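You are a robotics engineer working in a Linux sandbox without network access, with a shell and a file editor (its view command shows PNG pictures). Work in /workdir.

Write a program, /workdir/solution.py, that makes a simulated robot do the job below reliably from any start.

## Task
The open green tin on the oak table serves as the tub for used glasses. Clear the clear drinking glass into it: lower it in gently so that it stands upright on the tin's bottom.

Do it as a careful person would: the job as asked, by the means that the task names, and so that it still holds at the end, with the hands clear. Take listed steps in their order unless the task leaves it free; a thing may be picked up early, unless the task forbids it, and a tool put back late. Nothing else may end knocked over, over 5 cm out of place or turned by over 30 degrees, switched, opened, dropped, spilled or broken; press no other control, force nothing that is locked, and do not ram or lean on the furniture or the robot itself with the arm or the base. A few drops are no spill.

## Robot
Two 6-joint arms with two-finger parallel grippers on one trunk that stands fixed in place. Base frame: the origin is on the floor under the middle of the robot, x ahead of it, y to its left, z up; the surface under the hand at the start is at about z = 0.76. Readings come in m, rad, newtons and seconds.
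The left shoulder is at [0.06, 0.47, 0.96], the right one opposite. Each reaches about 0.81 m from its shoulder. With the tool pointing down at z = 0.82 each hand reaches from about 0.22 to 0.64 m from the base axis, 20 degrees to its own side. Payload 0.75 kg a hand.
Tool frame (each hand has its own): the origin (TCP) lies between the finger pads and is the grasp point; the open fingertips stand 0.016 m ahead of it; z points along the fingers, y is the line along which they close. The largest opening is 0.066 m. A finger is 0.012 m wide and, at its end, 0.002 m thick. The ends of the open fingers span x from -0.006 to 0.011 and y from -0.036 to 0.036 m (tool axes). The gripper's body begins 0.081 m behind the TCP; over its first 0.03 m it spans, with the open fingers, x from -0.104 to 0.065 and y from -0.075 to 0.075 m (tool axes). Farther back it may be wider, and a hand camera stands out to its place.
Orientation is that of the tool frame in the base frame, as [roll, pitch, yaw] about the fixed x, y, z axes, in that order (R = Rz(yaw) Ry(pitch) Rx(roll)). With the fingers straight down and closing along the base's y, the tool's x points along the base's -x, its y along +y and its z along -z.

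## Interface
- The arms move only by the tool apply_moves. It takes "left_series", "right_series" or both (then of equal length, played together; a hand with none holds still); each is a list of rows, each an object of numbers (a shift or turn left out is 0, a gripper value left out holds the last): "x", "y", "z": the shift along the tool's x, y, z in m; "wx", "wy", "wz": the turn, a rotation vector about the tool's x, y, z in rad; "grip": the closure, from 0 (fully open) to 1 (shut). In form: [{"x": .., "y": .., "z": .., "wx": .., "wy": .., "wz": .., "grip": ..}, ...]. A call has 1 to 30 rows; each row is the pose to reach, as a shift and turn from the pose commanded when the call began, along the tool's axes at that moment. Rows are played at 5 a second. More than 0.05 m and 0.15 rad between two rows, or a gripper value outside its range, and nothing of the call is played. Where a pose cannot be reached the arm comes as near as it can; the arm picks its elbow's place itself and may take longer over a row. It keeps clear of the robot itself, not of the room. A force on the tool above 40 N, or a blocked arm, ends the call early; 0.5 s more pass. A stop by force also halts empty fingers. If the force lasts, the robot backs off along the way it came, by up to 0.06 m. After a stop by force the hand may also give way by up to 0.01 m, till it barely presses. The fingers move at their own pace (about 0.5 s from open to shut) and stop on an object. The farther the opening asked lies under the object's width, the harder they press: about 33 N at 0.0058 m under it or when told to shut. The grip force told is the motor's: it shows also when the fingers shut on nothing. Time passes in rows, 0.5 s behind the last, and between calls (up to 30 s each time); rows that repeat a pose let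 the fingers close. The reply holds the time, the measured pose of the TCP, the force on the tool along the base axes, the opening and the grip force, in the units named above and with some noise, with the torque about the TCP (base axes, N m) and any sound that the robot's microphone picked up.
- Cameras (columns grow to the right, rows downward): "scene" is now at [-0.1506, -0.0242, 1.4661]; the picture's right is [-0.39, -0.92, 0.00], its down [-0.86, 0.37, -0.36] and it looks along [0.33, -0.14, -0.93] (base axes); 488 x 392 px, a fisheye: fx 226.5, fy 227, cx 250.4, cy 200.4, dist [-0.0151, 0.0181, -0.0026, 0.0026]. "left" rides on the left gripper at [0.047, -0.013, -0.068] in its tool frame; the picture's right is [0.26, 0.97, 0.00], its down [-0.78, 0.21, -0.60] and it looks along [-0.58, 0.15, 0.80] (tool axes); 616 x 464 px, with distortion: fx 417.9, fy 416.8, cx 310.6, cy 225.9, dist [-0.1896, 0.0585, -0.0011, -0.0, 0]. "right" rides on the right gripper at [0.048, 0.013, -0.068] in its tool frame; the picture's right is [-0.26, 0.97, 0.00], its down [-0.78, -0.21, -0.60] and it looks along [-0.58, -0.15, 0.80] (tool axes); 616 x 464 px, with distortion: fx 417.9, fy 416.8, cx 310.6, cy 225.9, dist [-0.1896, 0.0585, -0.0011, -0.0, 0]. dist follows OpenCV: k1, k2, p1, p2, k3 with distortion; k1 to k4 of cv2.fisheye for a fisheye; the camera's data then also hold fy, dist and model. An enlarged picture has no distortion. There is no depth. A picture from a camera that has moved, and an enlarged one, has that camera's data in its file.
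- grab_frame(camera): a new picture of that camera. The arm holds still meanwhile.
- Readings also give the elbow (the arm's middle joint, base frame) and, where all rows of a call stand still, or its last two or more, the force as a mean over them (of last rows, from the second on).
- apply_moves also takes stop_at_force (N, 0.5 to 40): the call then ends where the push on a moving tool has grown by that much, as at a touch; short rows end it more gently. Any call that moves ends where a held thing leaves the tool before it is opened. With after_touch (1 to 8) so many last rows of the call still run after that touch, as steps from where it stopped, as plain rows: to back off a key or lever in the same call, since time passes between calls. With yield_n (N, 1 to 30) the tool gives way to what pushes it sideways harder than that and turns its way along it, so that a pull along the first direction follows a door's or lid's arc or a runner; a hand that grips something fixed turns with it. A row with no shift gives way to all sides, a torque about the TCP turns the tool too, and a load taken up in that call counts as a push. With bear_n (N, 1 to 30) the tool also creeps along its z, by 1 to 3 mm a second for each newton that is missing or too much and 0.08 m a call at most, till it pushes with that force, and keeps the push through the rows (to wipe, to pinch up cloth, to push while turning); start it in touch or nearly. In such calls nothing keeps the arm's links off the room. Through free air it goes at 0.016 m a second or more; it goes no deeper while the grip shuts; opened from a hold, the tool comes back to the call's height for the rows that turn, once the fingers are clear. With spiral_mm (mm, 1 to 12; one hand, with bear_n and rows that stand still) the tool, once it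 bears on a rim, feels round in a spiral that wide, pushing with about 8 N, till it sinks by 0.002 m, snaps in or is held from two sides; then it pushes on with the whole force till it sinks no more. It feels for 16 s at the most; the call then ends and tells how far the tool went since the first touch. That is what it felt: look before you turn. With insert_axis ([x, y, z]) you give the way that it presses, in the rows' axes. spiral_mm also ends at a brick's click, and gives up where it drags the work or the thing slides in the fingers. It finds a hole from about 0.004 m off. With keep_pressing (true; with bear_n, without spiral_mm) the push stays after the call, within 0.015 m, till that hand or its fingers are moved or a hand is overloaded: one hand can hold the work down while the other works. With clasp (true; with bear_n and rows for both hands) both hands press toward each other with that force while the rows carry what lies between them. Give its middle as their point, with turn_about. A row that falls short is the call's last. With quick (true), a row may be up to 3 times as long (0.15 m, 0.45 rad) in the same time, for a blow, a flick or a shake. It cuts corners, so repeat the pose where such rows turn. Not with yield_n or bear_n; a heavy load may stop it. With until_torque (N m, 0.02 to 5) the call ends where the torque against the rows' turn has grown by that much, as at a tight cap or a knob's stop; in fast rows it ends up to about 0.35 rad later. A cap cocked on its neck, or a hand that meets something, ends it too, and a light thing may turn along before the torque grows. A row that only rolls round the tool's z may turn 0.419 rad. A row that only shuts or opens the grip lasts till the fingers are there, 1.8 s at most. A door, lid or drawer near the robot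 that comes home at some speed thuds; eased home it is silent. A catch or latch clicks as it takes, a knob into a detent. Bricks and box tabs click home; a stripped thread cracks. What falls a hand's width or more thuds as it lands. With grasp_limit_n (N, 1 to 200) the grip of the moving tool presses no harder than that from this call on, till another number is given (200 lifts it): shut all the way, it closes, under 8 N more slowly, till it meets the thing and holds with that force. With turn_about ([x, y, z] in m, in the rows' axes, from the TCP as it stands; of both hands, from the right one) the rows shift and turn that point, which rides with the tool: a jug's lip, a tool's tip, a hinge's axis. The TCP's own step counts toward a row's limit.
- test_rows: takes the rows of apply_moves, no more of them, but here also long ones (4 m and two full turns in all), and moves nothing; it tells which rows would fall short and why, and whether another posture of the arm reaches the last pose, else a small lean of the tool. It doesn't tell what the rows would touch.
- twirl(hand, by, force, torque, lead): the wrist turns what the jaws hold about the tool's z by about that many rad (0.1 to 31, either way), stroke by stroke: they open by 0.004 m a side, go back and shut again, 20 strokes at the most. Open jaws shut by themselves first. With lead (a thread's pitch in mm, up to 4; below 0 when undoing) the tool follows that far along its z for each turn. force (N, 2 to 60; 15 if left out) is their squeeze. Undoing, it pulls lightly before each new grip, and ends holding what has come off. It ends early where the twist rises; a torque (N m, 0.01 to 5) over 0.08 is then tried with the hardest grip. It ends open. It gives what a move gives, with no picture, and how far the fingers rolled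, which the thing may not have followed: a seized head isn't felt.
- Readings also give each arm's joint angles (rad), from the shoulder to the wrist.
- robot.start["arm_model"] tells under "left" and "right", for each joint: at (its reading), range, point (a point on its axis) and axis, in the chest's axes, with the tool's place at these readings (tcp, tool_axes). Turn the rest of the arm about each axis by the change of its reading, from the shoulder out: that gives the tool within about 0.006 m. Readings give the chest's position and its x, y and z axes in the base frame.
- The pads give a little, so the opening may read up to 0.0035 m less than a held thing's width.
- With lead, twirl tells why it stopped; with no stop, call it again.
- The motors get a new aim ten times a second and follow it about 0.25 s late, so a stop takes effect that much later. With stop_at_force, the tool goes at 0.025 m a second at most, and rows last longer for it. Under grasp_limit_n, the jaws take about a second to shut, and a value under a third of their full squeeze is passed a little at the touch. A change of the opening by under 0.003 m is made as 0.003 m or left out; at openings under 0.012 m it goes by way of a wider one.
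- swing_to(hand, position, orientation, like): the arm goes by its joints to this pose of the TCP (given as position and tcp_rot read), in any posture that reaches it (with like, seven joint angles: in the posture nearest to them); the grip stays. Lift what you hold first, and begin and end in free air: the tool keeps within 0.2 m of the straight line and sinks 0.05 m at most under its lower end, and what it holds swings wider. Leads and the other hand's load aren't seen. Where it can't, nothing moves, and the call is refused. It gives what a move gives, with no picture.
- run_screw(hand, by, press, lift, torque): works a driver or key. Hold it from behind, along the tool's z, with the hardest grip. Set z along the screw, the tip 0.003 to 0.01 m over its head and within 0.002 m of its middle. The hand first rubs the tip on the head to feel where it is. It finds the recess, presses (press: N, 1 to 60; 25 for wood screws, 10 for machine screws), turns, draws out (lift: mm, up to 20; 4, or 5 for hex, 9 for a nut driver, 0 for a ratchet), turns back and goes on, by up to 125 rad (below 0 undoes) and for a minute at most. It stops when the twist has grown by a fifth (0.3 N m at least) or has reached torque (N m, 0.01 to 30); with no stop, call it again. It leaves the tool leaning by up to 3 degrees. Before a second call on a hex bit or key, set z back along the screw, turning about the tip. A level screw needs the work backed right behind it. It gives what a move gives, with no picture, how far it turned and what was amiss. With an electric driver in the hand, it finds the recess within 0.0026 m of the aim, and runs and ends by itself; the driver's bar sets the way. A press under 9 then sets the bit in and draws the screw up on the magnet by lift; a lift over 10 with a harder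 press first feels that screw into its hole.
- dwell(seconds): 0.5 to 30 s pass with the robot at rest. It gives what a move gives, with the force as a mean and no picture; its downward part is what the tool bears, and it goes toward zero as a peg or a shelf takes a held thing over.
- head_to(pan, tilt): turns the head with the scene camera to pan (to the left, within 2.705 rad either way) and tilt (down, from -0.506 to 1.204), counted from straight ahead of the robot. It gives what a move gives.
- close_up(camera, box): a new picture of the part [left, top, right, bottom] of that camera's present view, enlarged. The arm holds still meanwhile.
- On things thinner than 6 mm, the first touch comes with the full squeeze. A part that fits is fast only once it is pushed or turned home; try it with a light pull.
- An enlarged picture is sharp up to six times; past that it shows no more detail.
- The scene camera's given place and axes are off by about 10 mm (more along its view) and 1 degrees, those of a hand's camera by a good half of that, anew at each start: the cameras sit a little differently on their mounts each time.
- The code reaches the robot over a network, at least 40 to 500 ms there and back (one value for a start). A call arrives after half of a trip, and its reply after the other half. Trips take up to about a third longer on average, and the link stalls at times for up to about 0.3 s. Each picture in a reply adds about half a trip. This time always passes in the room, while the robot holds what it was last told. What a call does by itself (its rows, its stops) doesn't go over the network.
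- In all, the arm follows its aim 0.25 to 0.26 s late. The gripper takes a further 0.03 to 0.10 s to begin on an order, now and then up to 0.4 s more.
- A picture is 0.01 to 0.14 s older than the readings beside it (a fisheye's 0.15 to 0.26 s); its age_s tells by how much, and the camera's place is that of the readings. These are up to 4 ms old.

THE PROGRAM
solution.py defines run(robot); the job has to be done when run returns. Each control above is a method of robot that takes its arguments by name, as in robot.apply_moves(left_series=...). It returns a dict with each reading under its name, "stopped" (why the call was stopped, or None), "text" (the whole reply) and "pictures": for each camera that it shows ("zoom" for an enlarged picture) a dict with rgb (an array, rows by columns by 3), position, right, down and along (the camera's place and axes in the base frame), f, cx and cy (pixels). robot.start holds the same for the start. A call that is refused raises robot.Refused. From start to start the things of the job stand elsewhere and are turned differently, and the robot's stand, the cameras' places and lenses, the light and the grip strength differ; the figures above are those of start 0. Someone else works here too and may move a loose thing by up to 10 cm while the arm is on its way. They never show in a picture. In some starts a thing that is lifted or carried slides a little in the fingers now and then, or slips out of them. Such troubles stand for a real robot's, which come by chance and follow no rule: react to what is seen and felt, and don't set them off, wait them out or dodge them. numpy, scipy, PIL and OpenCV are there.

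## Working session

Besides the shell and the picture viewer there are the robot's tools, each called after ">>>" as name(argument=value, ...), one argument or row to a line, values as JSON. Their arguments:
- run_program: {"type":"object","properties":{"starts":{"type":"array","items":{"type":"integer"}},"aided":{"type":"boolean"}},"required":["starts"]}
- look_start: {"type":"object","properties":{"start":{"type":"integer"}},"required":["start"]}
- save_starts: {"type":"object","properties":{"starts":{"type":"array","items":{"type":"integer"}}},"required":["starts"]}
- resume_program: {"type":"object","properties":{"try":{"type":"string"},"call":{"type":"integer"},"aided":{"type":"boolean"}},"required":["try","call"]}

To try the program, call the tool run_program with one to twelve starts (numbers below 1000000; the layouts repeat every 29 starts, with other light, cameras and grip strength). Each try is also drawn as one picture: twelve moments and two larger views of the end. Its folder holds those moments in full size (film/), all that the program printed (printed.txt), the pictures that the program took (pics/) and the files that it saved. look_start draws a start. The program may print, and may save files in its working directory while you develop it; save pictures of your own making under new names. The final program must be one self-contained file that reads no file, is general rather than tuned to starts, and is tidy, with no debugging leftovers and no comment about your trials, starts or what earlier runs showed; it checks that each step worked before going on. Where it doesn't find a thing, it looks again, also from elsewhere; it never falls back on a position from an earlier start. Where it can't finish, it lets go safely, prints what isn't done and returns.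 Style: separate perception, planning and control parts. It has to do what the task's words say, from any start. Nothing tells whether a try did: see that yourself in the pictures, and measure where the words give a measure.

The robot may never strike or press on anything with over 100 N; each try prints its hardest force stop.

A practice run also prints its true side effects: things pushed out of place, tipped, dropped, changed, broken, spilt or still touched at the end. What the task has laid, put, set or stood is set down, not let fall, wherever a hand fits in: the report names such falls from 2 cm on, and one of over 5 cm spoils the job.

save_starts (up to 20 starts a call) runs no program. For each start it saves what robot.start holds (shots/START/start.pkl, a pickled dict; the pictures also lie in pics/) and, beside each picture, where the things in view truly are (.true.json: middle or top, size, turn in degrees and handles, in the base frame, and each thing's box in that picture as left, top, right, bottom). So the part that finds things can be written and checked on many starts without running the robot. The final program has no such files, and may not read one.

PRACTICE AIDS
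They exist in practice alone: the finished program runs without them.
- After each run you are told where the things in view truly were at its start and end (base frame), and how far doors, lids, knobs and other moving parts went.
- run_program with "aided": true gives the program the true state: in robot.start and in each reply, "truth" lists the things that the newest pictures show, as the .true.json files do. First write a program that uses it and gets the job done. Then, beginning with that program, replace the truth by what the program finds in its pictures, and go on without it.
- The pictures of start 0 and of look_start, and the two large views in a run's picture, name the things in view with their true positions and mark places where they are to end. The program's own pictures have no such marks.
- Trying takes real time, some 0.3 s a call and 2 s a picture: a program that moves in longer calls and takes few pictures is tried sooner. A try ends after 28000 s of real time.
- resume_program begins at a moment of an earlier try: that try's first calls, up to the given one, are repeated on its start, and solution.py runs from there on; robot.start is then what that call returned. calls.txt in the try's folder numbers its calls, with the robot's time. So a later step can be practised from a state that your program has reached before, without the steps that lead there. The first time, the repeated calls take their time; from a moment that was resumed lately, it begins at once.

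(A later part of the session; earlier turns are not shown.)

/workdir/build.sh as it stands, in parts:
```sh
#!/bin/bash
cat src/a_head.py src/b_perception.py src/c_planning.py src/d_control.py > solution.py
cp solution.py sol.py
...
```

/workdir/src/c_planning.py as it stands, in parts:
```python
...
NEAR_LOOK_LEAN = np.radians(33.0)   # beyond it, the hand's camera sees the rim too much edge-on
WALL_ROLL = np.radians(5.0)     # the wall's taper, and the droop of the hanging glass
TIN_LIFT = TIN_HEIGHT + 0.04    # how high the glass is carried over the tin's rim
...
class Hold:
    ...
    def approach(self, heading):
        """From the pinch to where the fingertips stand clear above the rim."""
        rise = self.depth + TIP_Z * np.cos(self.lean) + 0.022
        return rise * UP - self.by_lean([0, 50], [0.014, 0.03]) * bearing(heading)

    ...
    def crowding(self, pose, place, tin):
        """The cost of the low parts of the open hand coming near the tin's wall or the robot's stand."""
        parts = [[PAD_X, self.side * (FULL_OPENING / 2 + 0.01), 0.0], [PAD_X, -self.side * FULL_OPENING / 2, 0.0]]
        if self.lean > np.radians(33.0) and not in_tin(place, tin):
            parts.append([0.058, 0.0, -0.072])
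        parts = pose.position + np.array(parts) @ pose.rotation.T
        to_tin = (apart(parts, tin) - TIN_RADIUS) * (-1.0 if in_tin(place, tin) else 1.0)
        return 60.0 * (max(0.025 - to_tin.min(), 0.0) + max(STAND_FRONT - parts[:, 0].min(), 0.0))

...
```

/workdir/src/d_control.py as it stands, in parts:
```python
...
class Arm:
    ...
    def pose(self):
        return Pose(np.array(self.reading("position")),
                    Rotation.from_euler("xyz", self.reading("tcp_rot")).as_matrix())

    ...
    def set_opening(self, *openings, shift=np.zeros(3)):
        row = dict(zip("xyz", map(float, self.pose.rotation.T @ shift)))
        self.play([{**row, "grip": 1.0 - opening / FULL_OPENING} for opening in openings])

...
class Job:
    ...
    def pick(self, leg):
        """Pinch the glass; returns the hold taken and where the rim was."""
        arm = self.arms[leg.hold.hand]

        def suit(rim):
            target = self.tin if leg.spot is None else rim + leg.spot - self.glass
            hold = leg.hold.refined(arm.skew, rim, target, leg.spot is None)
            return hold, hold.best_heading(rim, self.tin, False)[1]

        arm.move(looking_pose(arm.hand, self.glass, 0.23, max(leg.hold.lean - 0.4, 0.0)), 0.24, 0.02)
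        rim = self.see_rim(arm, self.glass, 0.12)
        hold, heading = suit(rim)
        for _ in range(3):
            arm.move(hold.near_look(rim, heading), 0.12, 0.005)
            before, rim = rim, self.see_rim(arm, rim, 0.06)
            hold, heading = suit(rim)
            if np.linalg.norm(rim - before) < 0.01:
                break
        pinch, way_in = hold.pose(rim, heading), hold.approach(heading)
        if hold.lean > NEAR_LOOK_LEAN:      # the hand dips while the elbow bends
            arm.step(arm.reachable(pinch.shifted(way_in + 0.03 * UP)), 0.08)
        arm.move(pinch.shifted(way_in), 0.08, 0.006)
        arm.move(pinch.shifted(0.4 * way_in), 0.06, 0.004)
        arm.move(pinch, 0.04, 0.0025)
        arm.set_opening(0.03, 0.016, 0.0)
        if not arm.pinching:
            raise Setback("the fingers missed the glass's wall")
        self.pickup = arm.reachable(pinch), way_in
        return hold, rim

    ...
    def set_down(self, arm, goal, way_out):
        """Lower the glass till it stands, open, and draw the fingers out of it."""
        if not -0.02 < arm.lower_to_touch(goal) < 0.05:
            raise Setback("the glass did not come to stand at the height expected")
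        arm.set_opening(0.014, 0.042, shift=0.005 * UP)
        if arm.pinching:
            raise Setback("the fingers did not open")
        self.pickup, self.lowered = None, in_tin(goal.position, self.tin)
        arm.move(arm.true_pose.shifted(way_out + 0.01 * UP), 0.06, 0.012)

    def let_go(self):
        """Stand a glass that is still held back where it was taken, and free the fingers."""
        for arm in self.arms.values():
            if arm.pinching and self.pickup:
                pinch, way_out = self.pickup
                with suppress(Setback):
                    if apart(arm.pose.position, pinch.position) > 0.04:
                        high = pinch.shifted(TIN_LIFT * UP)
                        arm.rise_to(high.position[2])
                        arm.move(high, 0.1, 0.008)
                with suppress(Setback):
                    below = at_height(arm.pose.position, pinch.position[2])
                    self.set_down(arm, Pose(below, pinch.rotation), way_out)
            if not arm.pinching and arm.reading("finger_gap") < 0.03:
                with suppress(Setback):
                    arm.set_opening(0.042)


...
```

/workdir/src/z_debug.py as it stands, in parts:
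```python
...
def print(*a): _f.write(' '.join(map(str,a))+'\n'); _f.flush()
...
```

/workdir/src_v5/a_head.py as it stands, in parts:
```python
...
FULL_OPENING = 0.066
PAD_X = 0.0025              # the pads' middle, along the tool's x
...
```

>>> run_program(
  starts=[2,14,15,31,43,44,343,363],
  aided=true,
)

```text
start 2: the program ran to its end; ended at 373 s after 401 calls; force stops 1, the hardest at 40 N; side effects: tumbler was dropped, not set down; picture: runs/037_start2/film.png
truly, at the start (base frame, m): tumbler middle [0.705, -0.156, 0.806], turned 67.0 degrees; games tin middle [0.683, 0.189, 0.802], turned 144.0 degrees
truly, at the end (base frame, m): tumbler middle [0.755, 0.218, 0.038], turned 105.0 degrees; games tin middle [0.684, 0.19, 0.802], turned 145.0 degrees
truly, parts that move: right table drawer slides from 0 (shut) to 330 (open) mm: 0 at the start, 0 to 0 on the way, 0 at the end; remote power key slides from 0 (shut) to 2 (open) mm: -0 at the start, -0 to -0 on the way, -0 at the end; remote louder key slides from 0 (shut) to 2 (open) mm: -0 at the start, -0 to -0 on the way, -0 at the end; remote channel key slides from 0 (shut) to 2 (open) mm: -0 at the start, -0 to -0 on the way, -0 at the end; left table drawer slides from 0 (shut) to 330 (open) mm: 0 at the start, 0 to 0 on the way, 0 at the end; remote quieter key slides from 0 (shut) to 2 (open) mm: -0 at the start, -0 to -0 on the way, -0 at the end

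start 14: the program ran to its end; ended at 167 s after 122 calls; force stops 0; side effects: none; picture: runs/037_start14/film.png
truly, at the start (base frame, m): tumbler middle [0.656, -0.142, 0.806], turned 3.0 degrees; games tin middle [0.681, 0.235, 0.802], turned -137.0 degrees
truly, at the end (base frame, m): tumbler middle [0.651, 0.237, 0.81], turned 7.0 degrees; games tin middle [0.681, 0.235, 0.802], turned -137.0 degrees
truly, parts that move: remote power key slides from 0 (shut) to 2 (open) mm: -0 at the start, -0 to -0 on the way, -0 at the end; right table drawer slides from 0 (shut) to 330 (open) mm: 0 at the start, 0 to 0 on the way, 0 at the end; remote louder key slides from 0 (shut) to 2 (open) mm: -0 at the start, -0 to -0 on the way, -0 at the end; remote channel key slides from 0 (shut) to 2 (open) mm: -0 at the start, -0 to -0 on the way, -0 at the end; left table drawer slides from 0 (shut) to 330 (open) mm: 0 at the start, 0 to 0 on the way, 0 at the end; remote quieter key slides from 0 (shut) to 2 (open) mm: -0 at the start, -0 to -0 on the way, -0 at the end; remote mute key slides from 0 (shut) to 2 (open) mm: -0 at the start, -0 to -0 on the way, -0 at the end

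start 15: the program ran to its end; ended at 140 s after 120 calls; force stops 0; side effects: none; picture: runs/037_start15/film.png
truly, at the start (base frame, m): tumbler middle [0.675, -0.151, 0.806], turned 40.0 degrees; games tin middle [0.681, 0.223, 0.802], turned 129.0 degrees
truly, at the end (base frame, m): tumbler middle [0.659, 0.239, 0.81], turned 42.0 degrees; games tin middle [0.681, 0.223, 0.802], turned 129.0 degrees
truly, parts that move: remote power key slides from 0 (shut) to 2 (open) mm: -0 at the start, -0 to -0 on the way, -0 at the end; remote louder key slides from 0 (shut) to 2 (open) mm: -0 at the start, -0 to -0 on the way, -0 at the end; right table drawer slides from 0 (shut) to 330 (open) mm: 0 at the start, 0 to 0 on the way, 0 at the end; remote quieter key slides from 0 (shut) to 2 (open) mm: -0 at the start, -0 to -0 on the way, -0 at the end; remote channel key slides from 0 (shut) to 2 (open) mm: -0 at the start, -0 to -0 on the way, -0 at the end; left table drawer slides from 0 (shut) to 330 (open) mm: 0 at the start, 0 to 0 on the way, 0 at the end; remote mute key slides from 0 (shut) to 2 (open) mm: -0 at the start, -0 to -0 on the way, -0 at the end

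start 31: the program ran to its end; ended at 159 s after 123 calls; force stops 0; side effects: none; picture: runs/037_start31/film.png
truly, at the start (base frame, m): tumbler middle [0.705, -0.156, 0.806], turned 67.0 degrees; games tin middle [0.683, 0.189, 0.802], turned 144.0 degrees
truly, at the end (base frame, m): tumbler middle [0.65, 0.204, 0.81], turned 84.0 degrees; games tin middle [0.683, 0.189, 0.802], turned 144.0 degrees
truly, parts that move: right table drawer slides from 0 (shut) to 330 (open) mm: 0 at the start, 0 to 0 on the way, 0 at the end; remote power key slides from 0 (shut) to 2 (open) mm: -0 at the start, -0 to -0 on the way, -0 at the end; remote mute key slides from 0 (shut) to 2 (open) mm: -0 at the start, -0 to -0 on the way, -0 at the end; left table drawer slides from 0 (shut) to 330 (open) mm: 0 at the start, 0 to 0 on the way, 0 at the end; remote louder key slides from 0 (shut) to 2 (open) mm: -0 at the start, -0 to -0 on the way, -0 at the end; remote channel key slides from 0 (shut) to 2 (open) mm: -0 at the start, -0 to -0 on the way, -0 at the end; remote quieter key slides from 0 (shut) to 2 (open) mm: -0 at the start, -0 to -0 on the way, -0 at the end

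start 43: the program ran to its end; ended at 127 s after 110 calls; force stops 0; side effects: none; picture: runs/037_start43/film.png
truly, at the start (base frame, m): tumbler middle [0.656, -0.142, 0.806], turned 3.0 degrees; games tin middle [0.681, 0.235, 0.802], turned -137.0 degrees
truly, at the end (base frame, m): tumbler middle [0.657, 0.23, 0.81], turned -6.0 degrees; games tin middle [0.681, 0.235, 0.802], turned -137.0 degrees
truly, parts that move: remote power key slides from 0 (shut) to 2 (open) mm: -0 at the start, -0 to -0 on the way, -0 at the end; right table drawer slides from 0 (shut) to 330 (open) mm: 0 at the start, 0 to 0 on the way, 0 at the end; remote louder key slides from 0 (shut) to 2 (open) mm: -0 at the start, -0 to -0 on the way, -0 at the end; left table drawer slides from 0 (shut) to 330 (open) mm: 0 at the start, 0 to 0 on the way, 0 at the end; remote channel key slides from 0 (shut) to 2 (open) mm: -0 at the start, -0 to -0 on the way, -0 at the end; remote quieter key slides from 0 (shut) to 2 (open) mm: -0 at the start, -0 to -0 on the way, -0 at the end; remote mute key slides from 0 (shut) to 2 (open) mm: -0 at the start, -0 to -0 on the way, -0 at the end

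start 44: the program ran to its end; ended at 130 s after 123 calls; force stops 0; side effects: none; picture: runs/037_start44/film.png
truly, at the start (base frame, m): tumbler middle [0.675, -0.151, 0.806], turned 40.0 degrees; games tin middle [0.681, 0.223, 0.802], turned 129.0 degrees
truly, at the end (base frame, m): tumbler middle [0.653, 0.24, 0.81], turned 35.0 degrees; games tin middle [0.681, 0.224, 0.802], turned 130.0 degrees
truly, parts that move: remote power key slides from 0 (shut) to 2 (open) mm: -0 at the start, -0 to -0 on the way, -0 at the end; right table drawer slides from 0 (shut) to 330 (open) mm: 0 at the start, 0 to 0 on the way, 0 at the end; remote louder key slides from 0 (shut) to 2 (open) mm: -0 at the start, -0 to -0 on the way, -0 at the end; remote quieter key slides from 0 (shut) to 2 (open) mm: -0 at the start, -0 to -0 on the way, -0 at the end; remote channel key slides from 0 (shut) to 2 (open) mm: -0 at the start, -0 to -0 on the way, -0 at the end; left table drawer slides from 0 (shut) to 330 (open) mm: 0 at the start, 0 to 0 on the way, 0 at the end; remote mute key slides from 0 (shut) to 2 (open) mm: -0 at the start, -0 to -0 on the way, -0 at the end

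start 343: the program ran to its end; ended at 92 s after 100 calls; force stops 0; side effects: none; picture: runs/037_start343/film.png
truly, at the start (base frame, m): tumbler middle [0.641, 0.344, 0.806], turned 49.0 degrees; games tin middle [0.542, 0.641, 0.802], turned -97.0 degrees; remote power key middle [0.427, 0.812, 0.784], slid to -0.0 (shut 0.0, open 0.002)
truly, at the end (base frame, m): tumbler middle [0.543, 0.637, 0.81], turned 57.0 degrees; games tin middle [0.542, 0.641, 0.802], turned -97.0 degrees; remote power key middle [0.427, 0.812, 0.784], slid to -0.0 (shut 0.0, open 0.002)
truly, parts that move: remote power key slides from 0 (shut) to 2 (open) mm: -0 at the start, -0 to -0 on the way, -0 at the end; remote louder key slides from 0 (shut) to 2 (open) mm: -0 at the start, -0 to -0 on the way, -0 at the end; remote channel key slides from 0 (shut) to 2 (open) mm: -0 at the start, -0 to -0 on the way, -0 at the end; remote quieter key slides from 0 (shut) to 2 (open) mm: -0 at the start, -0 to -0 on the way, -0 at the end; remote mute key slides from 0 (shut) to 2 (open) mm: -0 at the start, -0 to -0 on the way, -0 at the end; right table drawer slides from 0 (shut) to 330 (open) mm: 0 at the start, 0 to 0 on the way, 0 at the end; left table drawer slides from 0 (shut) to 330 (open) mm: 0 at the start, 0 to 0 on the way, 0 at the end

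start 363: the program ran to its end; ended at 154 s after 128 calls; force stops 0; side effects: none; picture: runs/037_start363/film.png
truly, at the start (base frame, m): tumbler middle [0.675, -0.151, 0.806], turned 40.0 degrees; games tin middle [0.681, 0.223, 0.802], turned 129.0 degrees
truly, at the end (base frame, m): tumbler middle [0.66, 0.238, 0.81], turned 67.0 degrees; games tin middle [0.681, 0.223, 0.802], turned 129.0 degrees
truly, parts that move: remote power key slides from 0 (shut) to 2 (open) mm: -0 at the start, -0 to -0 on the way, -0 at the end; right table drawer slides from 0 (shut) to 330 (open) mm: 0 at the start, 0 to 0 on the way, 0 at the end; remote louder key slides from 0 (shut) to 2 (open) mm: -0 at the start, -0 to -0 on the way, -0 at the end; remote quieter key slides from 0 (shut) to 2 (open) mm: -0 at the start, -0 to -0 on the way, -0 at the end; remote channel key slides from 0 (shut) to 2 (open) mm: -0 at the start, -0 to -0 on the way, -0 at the end; left table drawer slides from 0 (shut) to 330 (open) mm: 0 at the start, 0 to 0 on the way, 0 at the end; remote mute key slides from 0 (shut) to 2 (open) mm: -0 at the start, -0 to -0 on the way, -0 at the end
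```

```bash
cd /workdir && grep -v locate runs/037_start2/out.txt | cut -c1-200 | head -60; for s in 14 15 31 43 44 363; do echo == $s; grep -E "^(plan|  slide| slid| lifted| closed|  hold|Setback)" runs/037_start$s/out.txt | cut -c1-150; done
```

```text
survey t 7.4 glass [ 715 -124  852] err [10 32  0] tin [687 222 845] err [ 4 33  0] tilt 0
plan right 55.0 -1 [621  53 760] left
align shift [  0 -13  14] tin err [ 4 20  0]
survey t 14.2 glass [ 715 -137  852] err [10 19  0] tin [687 209 845] err [ 4 20  0] tilt 0
plan right 52.5 -1 [621  40 760] left
 preclose t27.9 gap 0.066 F 4.8 tcp [ 712 -177  848] str 0.568 | glass [ 705 -156  806] tilt 0 foot 0.76 intool [33 19 30]
 closed t29.5 gap 0.0075 F 5.9 tcp [ 713 -177  849] str 0.569 | glass [ 708 -159  807] tilt 2 foot 0.759 intool [31 15 30]
  hold lean 45.0
  slide [-24 -14   0] room 0.132
 slid t30.6 gap 0.0062 F -11.8 tcp [ 688 -192  855] str 0.547 | glass [ 689 -173  810] tilt 6 foot 0.758 intool [26 15 38]
 lifted t32.0 gap 0.0057 F -11.7 tcp [ 684 -194  882] str 0.546 | glass [ 684 -174  837] tilt 6 foot 0.786 intool [26 17 38]
  STOPPED apply_moves stopped in row 8 (right hand): the held thing left the tool; the commanded pose is now the measured one
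Setback: the glass slipped out of the fingers.
  truth {'name': 'tumbler', 'centre': [0.696, -0.195, 0.806], 'size': [0.08, 0.078, 0.092], 'yaw': 22.0, 'tilt': 0, 'foot_top_z': [0.76, 0.852]}
  tin_near err [ 4 20  0]
survey t 43.1 glass [ 707 -177  852] err [11 18  0] tin [687 209 845] err [ 4 20  0] tilt 0
plan right 47.5 -1 [621  40 760] left
 preclose t56.6 gap 0.0658 F 4.4 tcp [ 705 -215  847] str 0.551 | glass [ 696 -195  806] tilt 0 foot 0.76 intool [31 18 29]
 closed t58.2 gap 0.0065 F 6.5 tcp [ 707 -216  848] str 0.552 | glass [ 701 -196  808] tilt 4 foot 0.759 intool [28 17 31]
  hold lean 42.5
 lifted t60.4 gap 0.0053 F -11.9 tcp [ 701 -217  880] str 0.559 | glass [ 697 -196  838] tilt 2 foot 0.79 intool [26 18 35]
 over t66.7 gap 0.0044 F 1.5 tcp [620   2 883] str 0.584 | glass [619  25 841] tilt 13 foot 0.785 intool [24 15 38]
 touch left 0.0061 t78.2 gap 0.0043 F 6.8 tcp [624   1 854] str 0.583 | glass [625  24 813] tilt 14 foot 0.756 intool [22 15 39]
 released t82.9 gap 0.0419 F -8.2 tcp [588  -7 892] str 0.563 | glass [635  32 806] tilt 0 foot 0.76 intool [ 16   2 104]
survey t 90.2 glass [642  49 852] err [ 7 17  0] tin [687 209 845] err [ 4 20  0] tilt 0
plan left 45.0 -1 None left
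Setback: the glass is no longer where it was seen.
  truth {'name': 'tumbler', 'centre': [0.627, -0.027, 0.806], 'size': [0.08, 0.078, 0.092], 'yaw': 23.0, 'tilt': 0, 'foot_top_z': [0.76, 0.852]}
  STOPPED apply_moves stopped in row 5 (left hand): the force on the tool passed its limit at 40 N (the readings are from after the stop); the commanded pose is now the mea
survey t 106.3 glass [635 -10 852] err [ 8 17  0] tin [688 209 845] err [ 5 20  0] tilt 0
plan left 57.5 1 None left
 preclose t121.2 gap 0.066 F 6.2 tcp [650  25 847] str 0.579 | glass [627 -27 806] tilt 0 foot 0.76 intool [ 43 -53  17]
 closed t122.8 gap 0.0059 F 7.3 tcp [652  26 848] str 0.580 | glass [623 -32 808] tilt 4 foot 0.759 intool [ 44 -61  13]
  hold lean 57.5
  slide [-16  42   0] room 0.055
Setback: the glass slipped out of the fingers.
  truth {'name': 'tumbler', 'centre': [0.613, 0.005, 0.807], 'size': [0.08, 0.078, 0.092], 'yaw': 30.0, 'tilt': 1, 'foot_top_z': [0.76, 0.854]}
  tin_near err [ 5 20  0]
survey t 133.1 glass [620  21 852] err [ 7 16  0] tin [688 209 845] err [ 5 20  0] tilt 0
plan left 45.0 1 None left
 preclose t147.0 gap 0.066 F 4.7 tcp [631  52 842] str 0.571 | glass [613   5 806] tilt 0 foot 0.76 intool [ 32 -47  25]
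 closed t149.0 gap 0.0055 F 5.1 tcp [632  54 842] str 0.571 | glass [607  -2 810] tilt 7 foot 0.758 intool [ 33 -57  20]
  hold lean 45.0
  slide [-4 44  0] room 0.040
 slid t150.2 gap 0.0044 F -11.1 tcp [625  99 846] str 0.547 | glass [605  45 810] tilt 5 foot 0.761 intool [ 31 -55  26]
  STOPPED apply_moves stopped in row 4 (left hand): the held thing left the tool; the commanded pose is now the measured one
Setback: the glass slipped out of the fingers.
  truth {'name': 'tumbler', 'centre': [0.614, 0.073, 0.806], 'size': [0.08, 0.078, 0.092], 'yaw': 33.0, 'tilt': 0, 'foot_top_z': [0.76, 0.852]}
  tin_near err [ 4 20  0]
survey t 162.1 glass [620  91 852] err [ 6 18  0] tin [688 210 845] err [ 4 20  0] tilt 0
plan left 35.0 -1 None left
 preclose t175.9 gap 0.0659 F 5.5 tcp [593  61 840] str 0.560 | glass [614  73 806] tilt 0 foot 0.76 intool [17 20 32]
 closed t177.8 gap 0.0064 F 5.5 tcp [594  60 841] str 0.562 | glass [613  72 808] tilt 3 foot 0.759 intool [17 20 30]
  hold lean 35.0
  slide [-14  14   0] room 0.039
 slid t179.1 gap 0.0041 F -11.3 tcp [574  75 846] str 0.547 | glass [599  84 814] tilt 6 foot 0.762 intool [11 23 33]
  STOPPED apply_moves stopped in row 5 (left hand): the held thing left the tool; the commanded pose is now the measured one
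  NOTE heard: thud, thud
Setback: the glass slipped out of the fingers.
  truth {'name': 'tumbler', 'centre': [0.753, 0.214, 0.039], 'size': [0.08, 0.078, 0.092], 'yaw': 104.0, 'tilt': 85, 'foot_top_z': [-0.021, 0.098]}
== 14
plan right 47.5 -1 [637  23 760] left
plan right 42.5 -1 [614  36 760] left
Setback: the glass is no longer where it was seen.
plan right 42.5 -1 [617  34 760] left
 closed t54.3 gap 0.0067 F 3.8 tcp [ 675 -242  841] str 0.527 | glass [ 654 -216  807] tilt 2 foot 0.76 intool [28 30 23]
  hold lean 45.0
 lifted t57.2 gap 0.0067 F -12.4 tcp [ 670 -243  879] str 0.536 | glass [ 647 -215  847] tilt 4 foot 0.798 intool [27 32 23]
plan left 35.0 1 None left
 closed t114.9 gap 0.0067 F 4.7 tcp [624  90 837] str 0.568 | glass [609  45 808] tilt 3 foot 0.759 intool [ 27 -44  22]
  hold lean 35.0
  slide [-2 42  0] room 0.038
 slid t116.5 gap 0.0064 F -11.2 tcp [618 134 843] str 0.547 | glass [603  91 813] tilt 2 foot 0.766 intool [ 26 -43  22]
 lifted t121.2 gap 0.0061 F -12.6 tcp [615 137 962] str 0.560 | glass [604  94 934] tilt 4 foot 0.885 intool [ 23 -41  23]
== 15
plan right 45.0 -1 [627  30 760] left
plan right 45.0 -1 [617  35 760] left
Setback: the glass is no longer where it was seen.
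plan right 40.0 -1 [617  25 760] left
 closed t47.6 gap 0.0074 F 5.2 tcp [ 644 -205  843] str 0.511 | glass [ 625 -176  807] tilt 2 foot 0.759 intool [26 31 28]
  hold lean 37.5
 lifted t49.9 gap 0.0074 F -10.5 tcp [ 641 -206  884] str 0.520 | glass [ 620 -178  849] tilt 3 foot 0.8 intool [26 32 28]
plan left 40.0 1 None left
 closed t95.0 gap 0.0067 F 4.8 tcp [626  55 845] str 0.573 | glass [610  20 807] tilt 2 foot 0.759 intool [ 31 -35  27]
  hold lean 40.0
  slide [-6 44  0] room 0.042
 slid t96.4 gap 0.0067 F -10.4 tcp [618 100 853] str 0.549 | glass [600  67 814] tilt 2 foot 0.767 intool [ 32 -35  27]
  slide [ 4 18  0] room 0.042
 slid t97.7 gap 0.0067 F -9.9 tcp [620 118 856] str 0.541 | glass [602  84 818] tilt 2 foot 0.77 intool [ 32 -35  27]
 lifted t101.7 gap 0.0051 F -12.4 tcp [617 122 969] str 0.549 | glass [607  84 928] tilt 7 foot 0.877 intool [ 29 -36  34]
== 31
plan right 42.5 -1 [611  16 760] left
plan right 52.5 -1 [621  39 760] left
Setback: the glass is no longer where it was seen.
plan right 57.5 -1 [621  39 760] left
 closed t53.5 gap 0.0085 F 10.8 tcp [ 774 -196  858] str 0.586 | glass [ 772 -183  808] tilt 4 foot 0.759 intool [45  8 24]
  hold lean 57.5
  slide [-40 -18   0] room 0.178
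 slid t55.3 gap 0.0068 F -18.0 tcp [ 734 -216  862] str 0.544 | glass [ 739 -207  811] tilt 2 foot 0.762 intool [41  3 32]
 lifted t57.1 gap 0.0068 F -18.1 tcp [ 731 -216  896] str 0.542 | glass [ 736 -205  844] tilt 2 foot 0.796 intool [42  5 33]
plan left 40.0 -1 None left
 closed t106.8 gap 0.0072 F 4.3 tcp [604   9 847] str 0.572 | glass [621  21 808] tilt 3 foot 0.759 intool [27 17 30]
  hold lean 45.0
  slide [-14  32   0] room 0.048
 slid t108.4 gap 0.0063 F -11.6 tcp [584  40 851] str 0.547 | glass [603  53 813] tilt 6 foot 0.762 intool [25 20 31]
 lifted t112.7 gap 0.0063 F -11.7 tcp [581  44 971] str 0.555 | glass [604  57 934] tilt 7 foot 0.882 intool [24 23 31]
== 43
plan right 42.5 -1 [622  21 760] left
plan right 42.5 -1 [618  29 760] left
 closed t33.3 gap 0.0062 F 4.2 tcp [ 670 -177  840] str 0.549 | glass [ 654 -136  809] tilt 6 foot 0.759 intool [25 41 24]
  hold lean 42.5
 lifted t35.7 gap 0.0059 F -11.4 tcp [ 665 -181  872] str 0.556 | glass [ 650 -140  842] tilt 7 foot 0.79 intool [23 42 24]
plan left 40.0 1 None left
 closed t83.0 gap 0.0062 F 5.3 tcp [627  78 840] str 0.576 | glass [611  34 807] tilt 3 foot 0.759 intool [ 28 -44  25]
  hold lean 37.5
  slide [-12  42   0] room 0.041
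 slid t84.3 gap 0.0062 F -11.5 tcp [612 122 846] str 0.547 | glass [593  79 813] tilt 2 foot 0.765 intool [ 29 -43  24]
  slide [ 8 22  0] room 0.041
 slid t85.7 gap 0.0062 F -11.2 tcp [618 143 849] str 0.541 | glass [601 100 816] tilt 3 foot 0.768 intool [ 28 -43  24]
 lifted t89.7 gap 0.0062 F -10.8 tcp [617 148 966] str 0.552 | glass [603 104 936] tilt 3 foot 0.887 intool [ 26 -43  23]
== 44
plan right 42.5 -1 [619  28 760] left
plan right 42.5 -1 [613  30 760] left
Setback: the glass is no longer where it was seen.
plan right 40.0 -1 [614  21 760] left
 closed t42.5 gap 0.0071 F 3.5 tcp [ 673 -236  844] str 0.528 | glass [ 656 -206  807] tilt 1 foot 0.76 intool [26 31 29]
  hold lean 37.5
 lifted t44.6 gap 0.0068 F -11.3 tcp [ 668 -237  882] str 0.537 | glass [ 650 -207  846] tilt 3 foot 0.797 intool [26 32 30]
plan left 42.5 1 None left
 closed t89.3 gap 0.0062 F 4.1 tcp [630  53 846] str 0.575 | glass [614  18 807] tilt 2 foot 0.759 intool [ 32 -34  28]
  hold lean 40.0
  slide [-12  40   0] room 0.044
 slid t90.4 gap 0.0062 F -10.8 tcp [619  95 851] str 0.550 | glass [601  61 812] tilt 3 foot 0.764 intool [ 32 -35  28]
  slide [ 4 20  0] room 0.044
 slid t91.5 gap 0.0062 F -11.5 tcp [621 114 856] str 0.541 | glass [603  80 817] tilt 3 foot 0.769 intool [ 32 -35  27]
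 lifted t95.1 gap 0.0062 F -11.4 tcp [615 118 972] str 0.550 | glass [599  83 933] tilt 3 foot 0.885 intool [ 32 -35  29]
== 363
plan right 37.5 -1 [596   8 760] left
plan right 40.0 -1 [608   6 760] left
Setback: the glass is no longer where it was seen.
plan right 57.5 -1 [612  41 760] left
 closed t51.5 gap 0.0096 F 2.7 tcp [726 -98 855] str 0.585 | glass [714 -70 807] tilt 3 foot 0.759 intool [47 25 21]
  hold lean 57.5
  slide [-38 -22   0] room 0.137
 slid t53.1 gap 0.0073 F -15.7 tcp [ 686 -124  859] str 0.542 | glass [680 -94 811] tilt 4 foot 0.762 intool [42 26 29]
 lifted t54.8 gap 0.0073 F -12.4 tcp [ 683 -124  889] str 0.540 | glass [677 -93 840] tilt 4 foot 0.791 intool [42 27 29]
plan left 37.5 1 None left
 closed t107.3 gap 0.006 F 5.9 tcp [636  68 846] str 0.571 | glass [620  32 808] tilt 3 foot 0.759 intool [ 32 -36  27]
  hold lean 40.0
  slide [-6 42  0] room 0.050
 slid t108.7 gap 0.0055 F -10.5 tcp [627 113 851] str 0.546 | glass [610  76 813] tilt 6 foot 0.762 intool [ 31 -38  28]
 lifted t112.9 gap 0.0052 F -12.7 tcp [623 117 970] str 0.554 | glass [610  77 934] tilt 8 foot 0.881 intool [ 28 -38  29]
```

View /workdir/runs/037_start2/film.png

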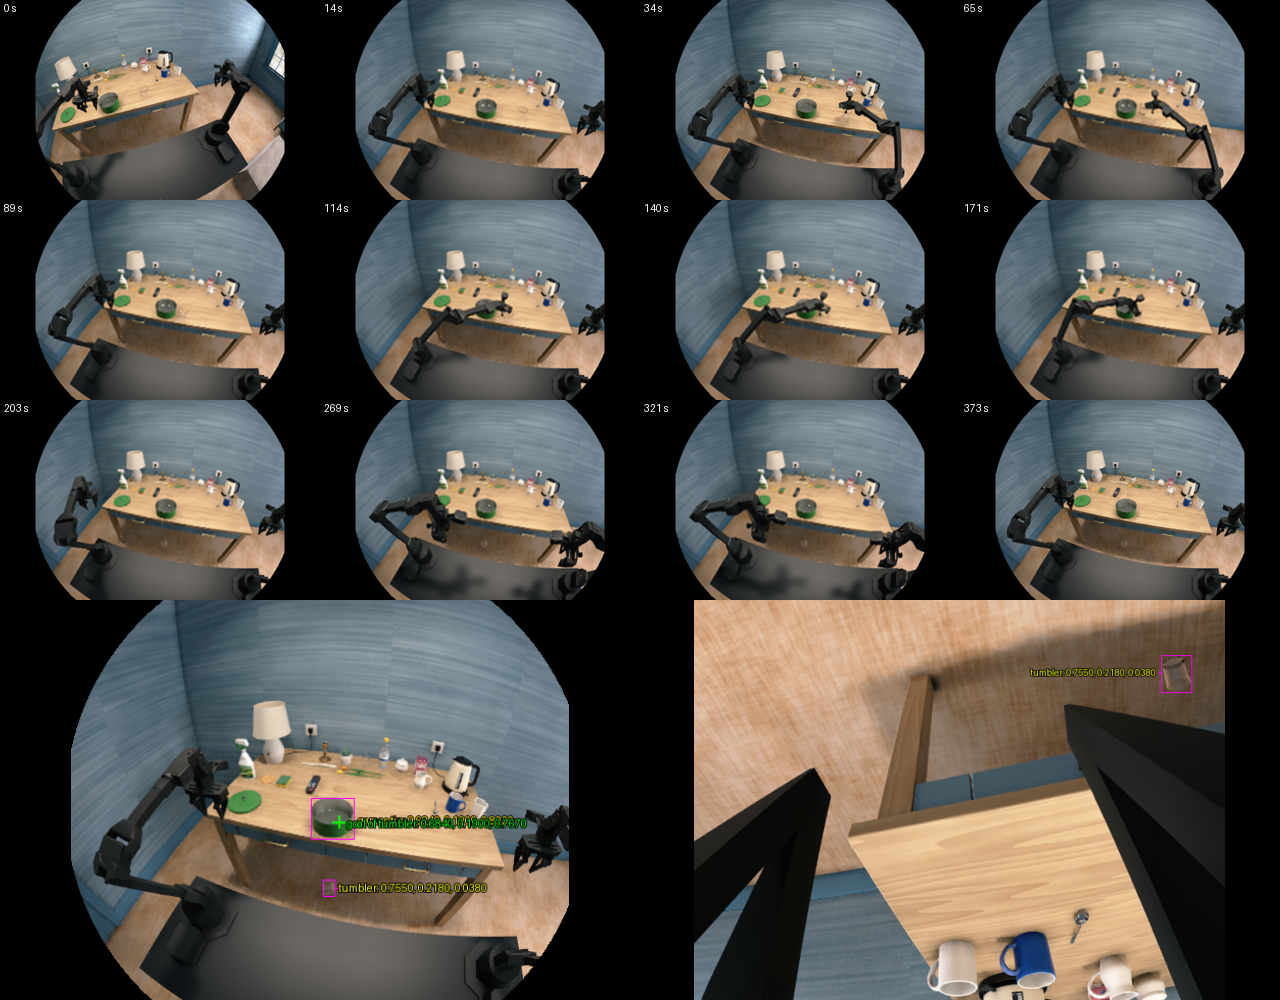

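```bash
cd /workdir; cat slips.py; cat pinch.py | head -50
```

```text
import sys,re,glob,numpy as np
import stops
R=stops.rows; n=0; car=0
for r in R:
    p=r['p']
    if p and p['gf']>10 and p['tag']=='set_opening' and r['tag']=='lift': car+=1
for d in sorted(set(r['d'] for r in R)):
    L=open('runs/'+d+'/moves.txt').read().split('\n'); out=open('runs/'+d+'/out.txt').read()
    tr=re.findall(r"slipped out of the fingers.\n  truth (.*)",out); k=0; t0=z0=None; held=False
    for l in L:
        m=re.match(r'(\S+) (\w+) (\w+) .*pos \[(.*)\].*gap (\S+) gf (\S+)',l)
        if not m: continue
        g,gf=float(m[5]),float(m[6]); pos=np.array(m[4].split(),float); pin=0.001<g<0.016 and gf>5
        if m[3]=='set_opening':
            held=pin; t0=float(m[1]); p0=pos; continue
        if held and not pin:
            t=eval(tr[k]) if k<len(tr) else {}; k+=1; held=False
            print(d,m[3],'dt %.1f'%(float(m[1])-t0),'moved',(pos-p0).astype(int),'gap',g,gf,'->',t.get('centre'),t.get('tilt'),'from',p0[:2])
print('carries',car)
import sys,glob,pickle,numpy as np
from scipy.spatial.transform import Rotation as R
rows=[]
for p in sys.argv[1:]:
  for f in sorted(glob.glob(f'runs/{p}_*/log.pkl')):
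    L=[e for e in pickle.load(open(f,'rb')) if e['name']=='grab_frame' and e['args']['camera']!='scene' and 'tumbler' in e['truth']]
    for a,b,c in zip(L,L[1:],L[2:]):
        h=a['args']['camera']
        if b['args']['camera']==h and a['st'][h+'_finger_gap']>0.03 and 0.001<b['st'][h+'_finger_gap']<0.012:
            M=R.from_euler('xyz',a['st'][h+'_tcp_rot']).as_matrix(); y=M[:,1]*[1,1,0]; y/=np.linalg.norm(y); ah=np.cross(y,[0,0,1])
            lean=np.degrees(np.arctan2(M[:,2]@ah,-M[2,2])); g0=np.array(a['truth']['tumbler']['centre']); d=np.array(b['truth']['tumbler']['centre'])-g0
            side=np.sign((np.array(a['st'][h+'_position'])-g0)@y)
            rows.append((lean,f.split('/')[1],h[0],side,d@ah*1000,d@y*side*1000,b['truth']['tumbler']['tilt'],c['truth']['tumbler']['tilt'],b['st'][h+'_finger_gap']*1000))
for r in sorted(rows): print('lean %3.0f %-12s %s %+d fwd %5.1f out %5.1f tilt %2d>%2d gap %.1f'%r)
```

```bash
cd /workdir && cat > sl2.py <<'EOF'
import glob,re,numpy as np,sys
rows=[]
for d in sorted(glob.glob('runs/0*_start*')):
    n=int(d[5:8])
    if n<(int(sys.argv[1]) if len(sys.argv)>1 else 12): continue
    try: L=open(d+'/out.txt').read().split('\n')
    except: continue
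    cur=None; closed=None
    for l in L:
        m=re.search(r'gap (\S+)',l); it=re.search(r'intool \[(.*)\]',l)
        if l.startswith(' closed'): closed=(float(m[1]),np.array(it[1].split(),float) if it else None)
        if l.startswith('  hold lean') and closed: cur=dict(d=d[5:],lean=float(l.split()[-1]),g0=closed[0],i0=closed[1],gs=[],i1=None,out=None); rows.append(cur)
        elif cur and cur['out'] is None:
            if l.startswith((' slid',' lifted',' over')) and m and float(m[1])>0.001:
                cur['gs'].append(float(m[1]))
                if it: cur['i1']=np.array(it[1].split(),float)
            if 'slipped' in l: cur['out']='SLIP'
            elif l.startswith('Setback'): cur['out']='other'
            elif l.startswith(' touch'): cur['out']='ok'
for a,b in((0,10),(10,20),(20,30),(30,40),(40,50),(50,60)):
    r=[x for x in rows if a<=x['lean']<b]
    dz=[]
    for x in r:
        if x['i0'] is not None and x['i1'] is not None:
            t=np.radians(x['lean']); dz.append((x['i1']-x['i0'])@[np.sin(t),0,np.cos(t)])
    dz=np.array(dz)
    print(a,b,'n',len(r),'slips',sum(x['out']=='SLIP' for x in r),'slides>3mm',np.sort(dz[dz>3]).round().astype(int),'of',len(dz))
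for x in rows:
    if x['out']=='SLIP': print(x['d'],x['lean'],x['g0'],x['gs'])
EOF
python3 sl2.py
```

```text
0 10 n 26 slips 0 slides>3mm [ 5  5 14 33 36] of 22
10 20 n 18 slips 3 slides>3mm [ 3  4 23] of 14
20 30 n 31 slips 3 slides>3mm [ 4  4 16 24 35] of 24
30 40 n 23 slips 2 slides>3mm [] of 21
40 50 n 65 slips 5 slides>3mm [3 3 4 4 5 6] of 52
50 60 n 60 slips 3 slides>3mm [] of 10
013_start2 50.0 0.0075 []
018_start15 40.0 0.0067 []
018_start60 45.0 0.0068 []
023_start1013 25.0 0.0066 []
023_start1026 25.0 0.0056 []
023_start1046 55.0 0.0073 []
023_start73 37.5 0.007 []
024_start119 17.5 0.0046 []
024_start125 15.0 0.0049 []
024_start127 25.0 0.0048 [0.0046]
025_start205 45.0 0.0076 [0.0063]
029_start6 12.5 0.0033 []
037_start2 45.0 0.0075 [0.0062, 0.0057]
037_start2 57.5 0.0059 []
037_start2 45.0 0.0055 [0.0044]
037_start2 35.0 0.0064 [0.0041]
```

```bash
cd /workdir && python3 - <<'EOF'
def sub(path, old, new):
    s=open(path).read(); assert s.count(old)==1,(path,old,s.count(old)); open(path,'w').write(s.replace(old,new))
H,P,C,D='src/a_head.py','src/b_perception.py','src/c_planning.py','src/d_control.py'
sub(C,'''WALL_ROLL = ''','''WORK_OPENING = 0.042            # with which the fingers go onto the wall and leave it
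WALL_ROLL = ''')
sub(C,'''        parts = [[PAD_X, self.side * (FULL_OPENING / 2 + 0.01), 0.0], [PAD_X, -self.side * FULL_OPENING / 2, 0.0]]
''','''        parts = [[PAD_X, self.side * (WORK_OPENING / 2 + 0.01), 0.0], [PAD_X, -self.side * WORK_OPENING / 2, 0.0]]
''')
sub(D,'''        pinch, way_in = hold.pose(rim, heading), hold.approach(heading)
''','''        pinch, way_in = hold.pose(rim, heading), hold.approach(heading)
        arm.set_opening(WORK_OPENING)
''')
sub(D,'arm.set_opening(0.014, 0.042, shift','arm.set_opening(0.014, WORK_OPENING, shift')
sub(D,'arm.set_opening(0.042)','arm.set_opening(WORK_OPENING)')
EOF
./build.sh dev
```

```text
built
```

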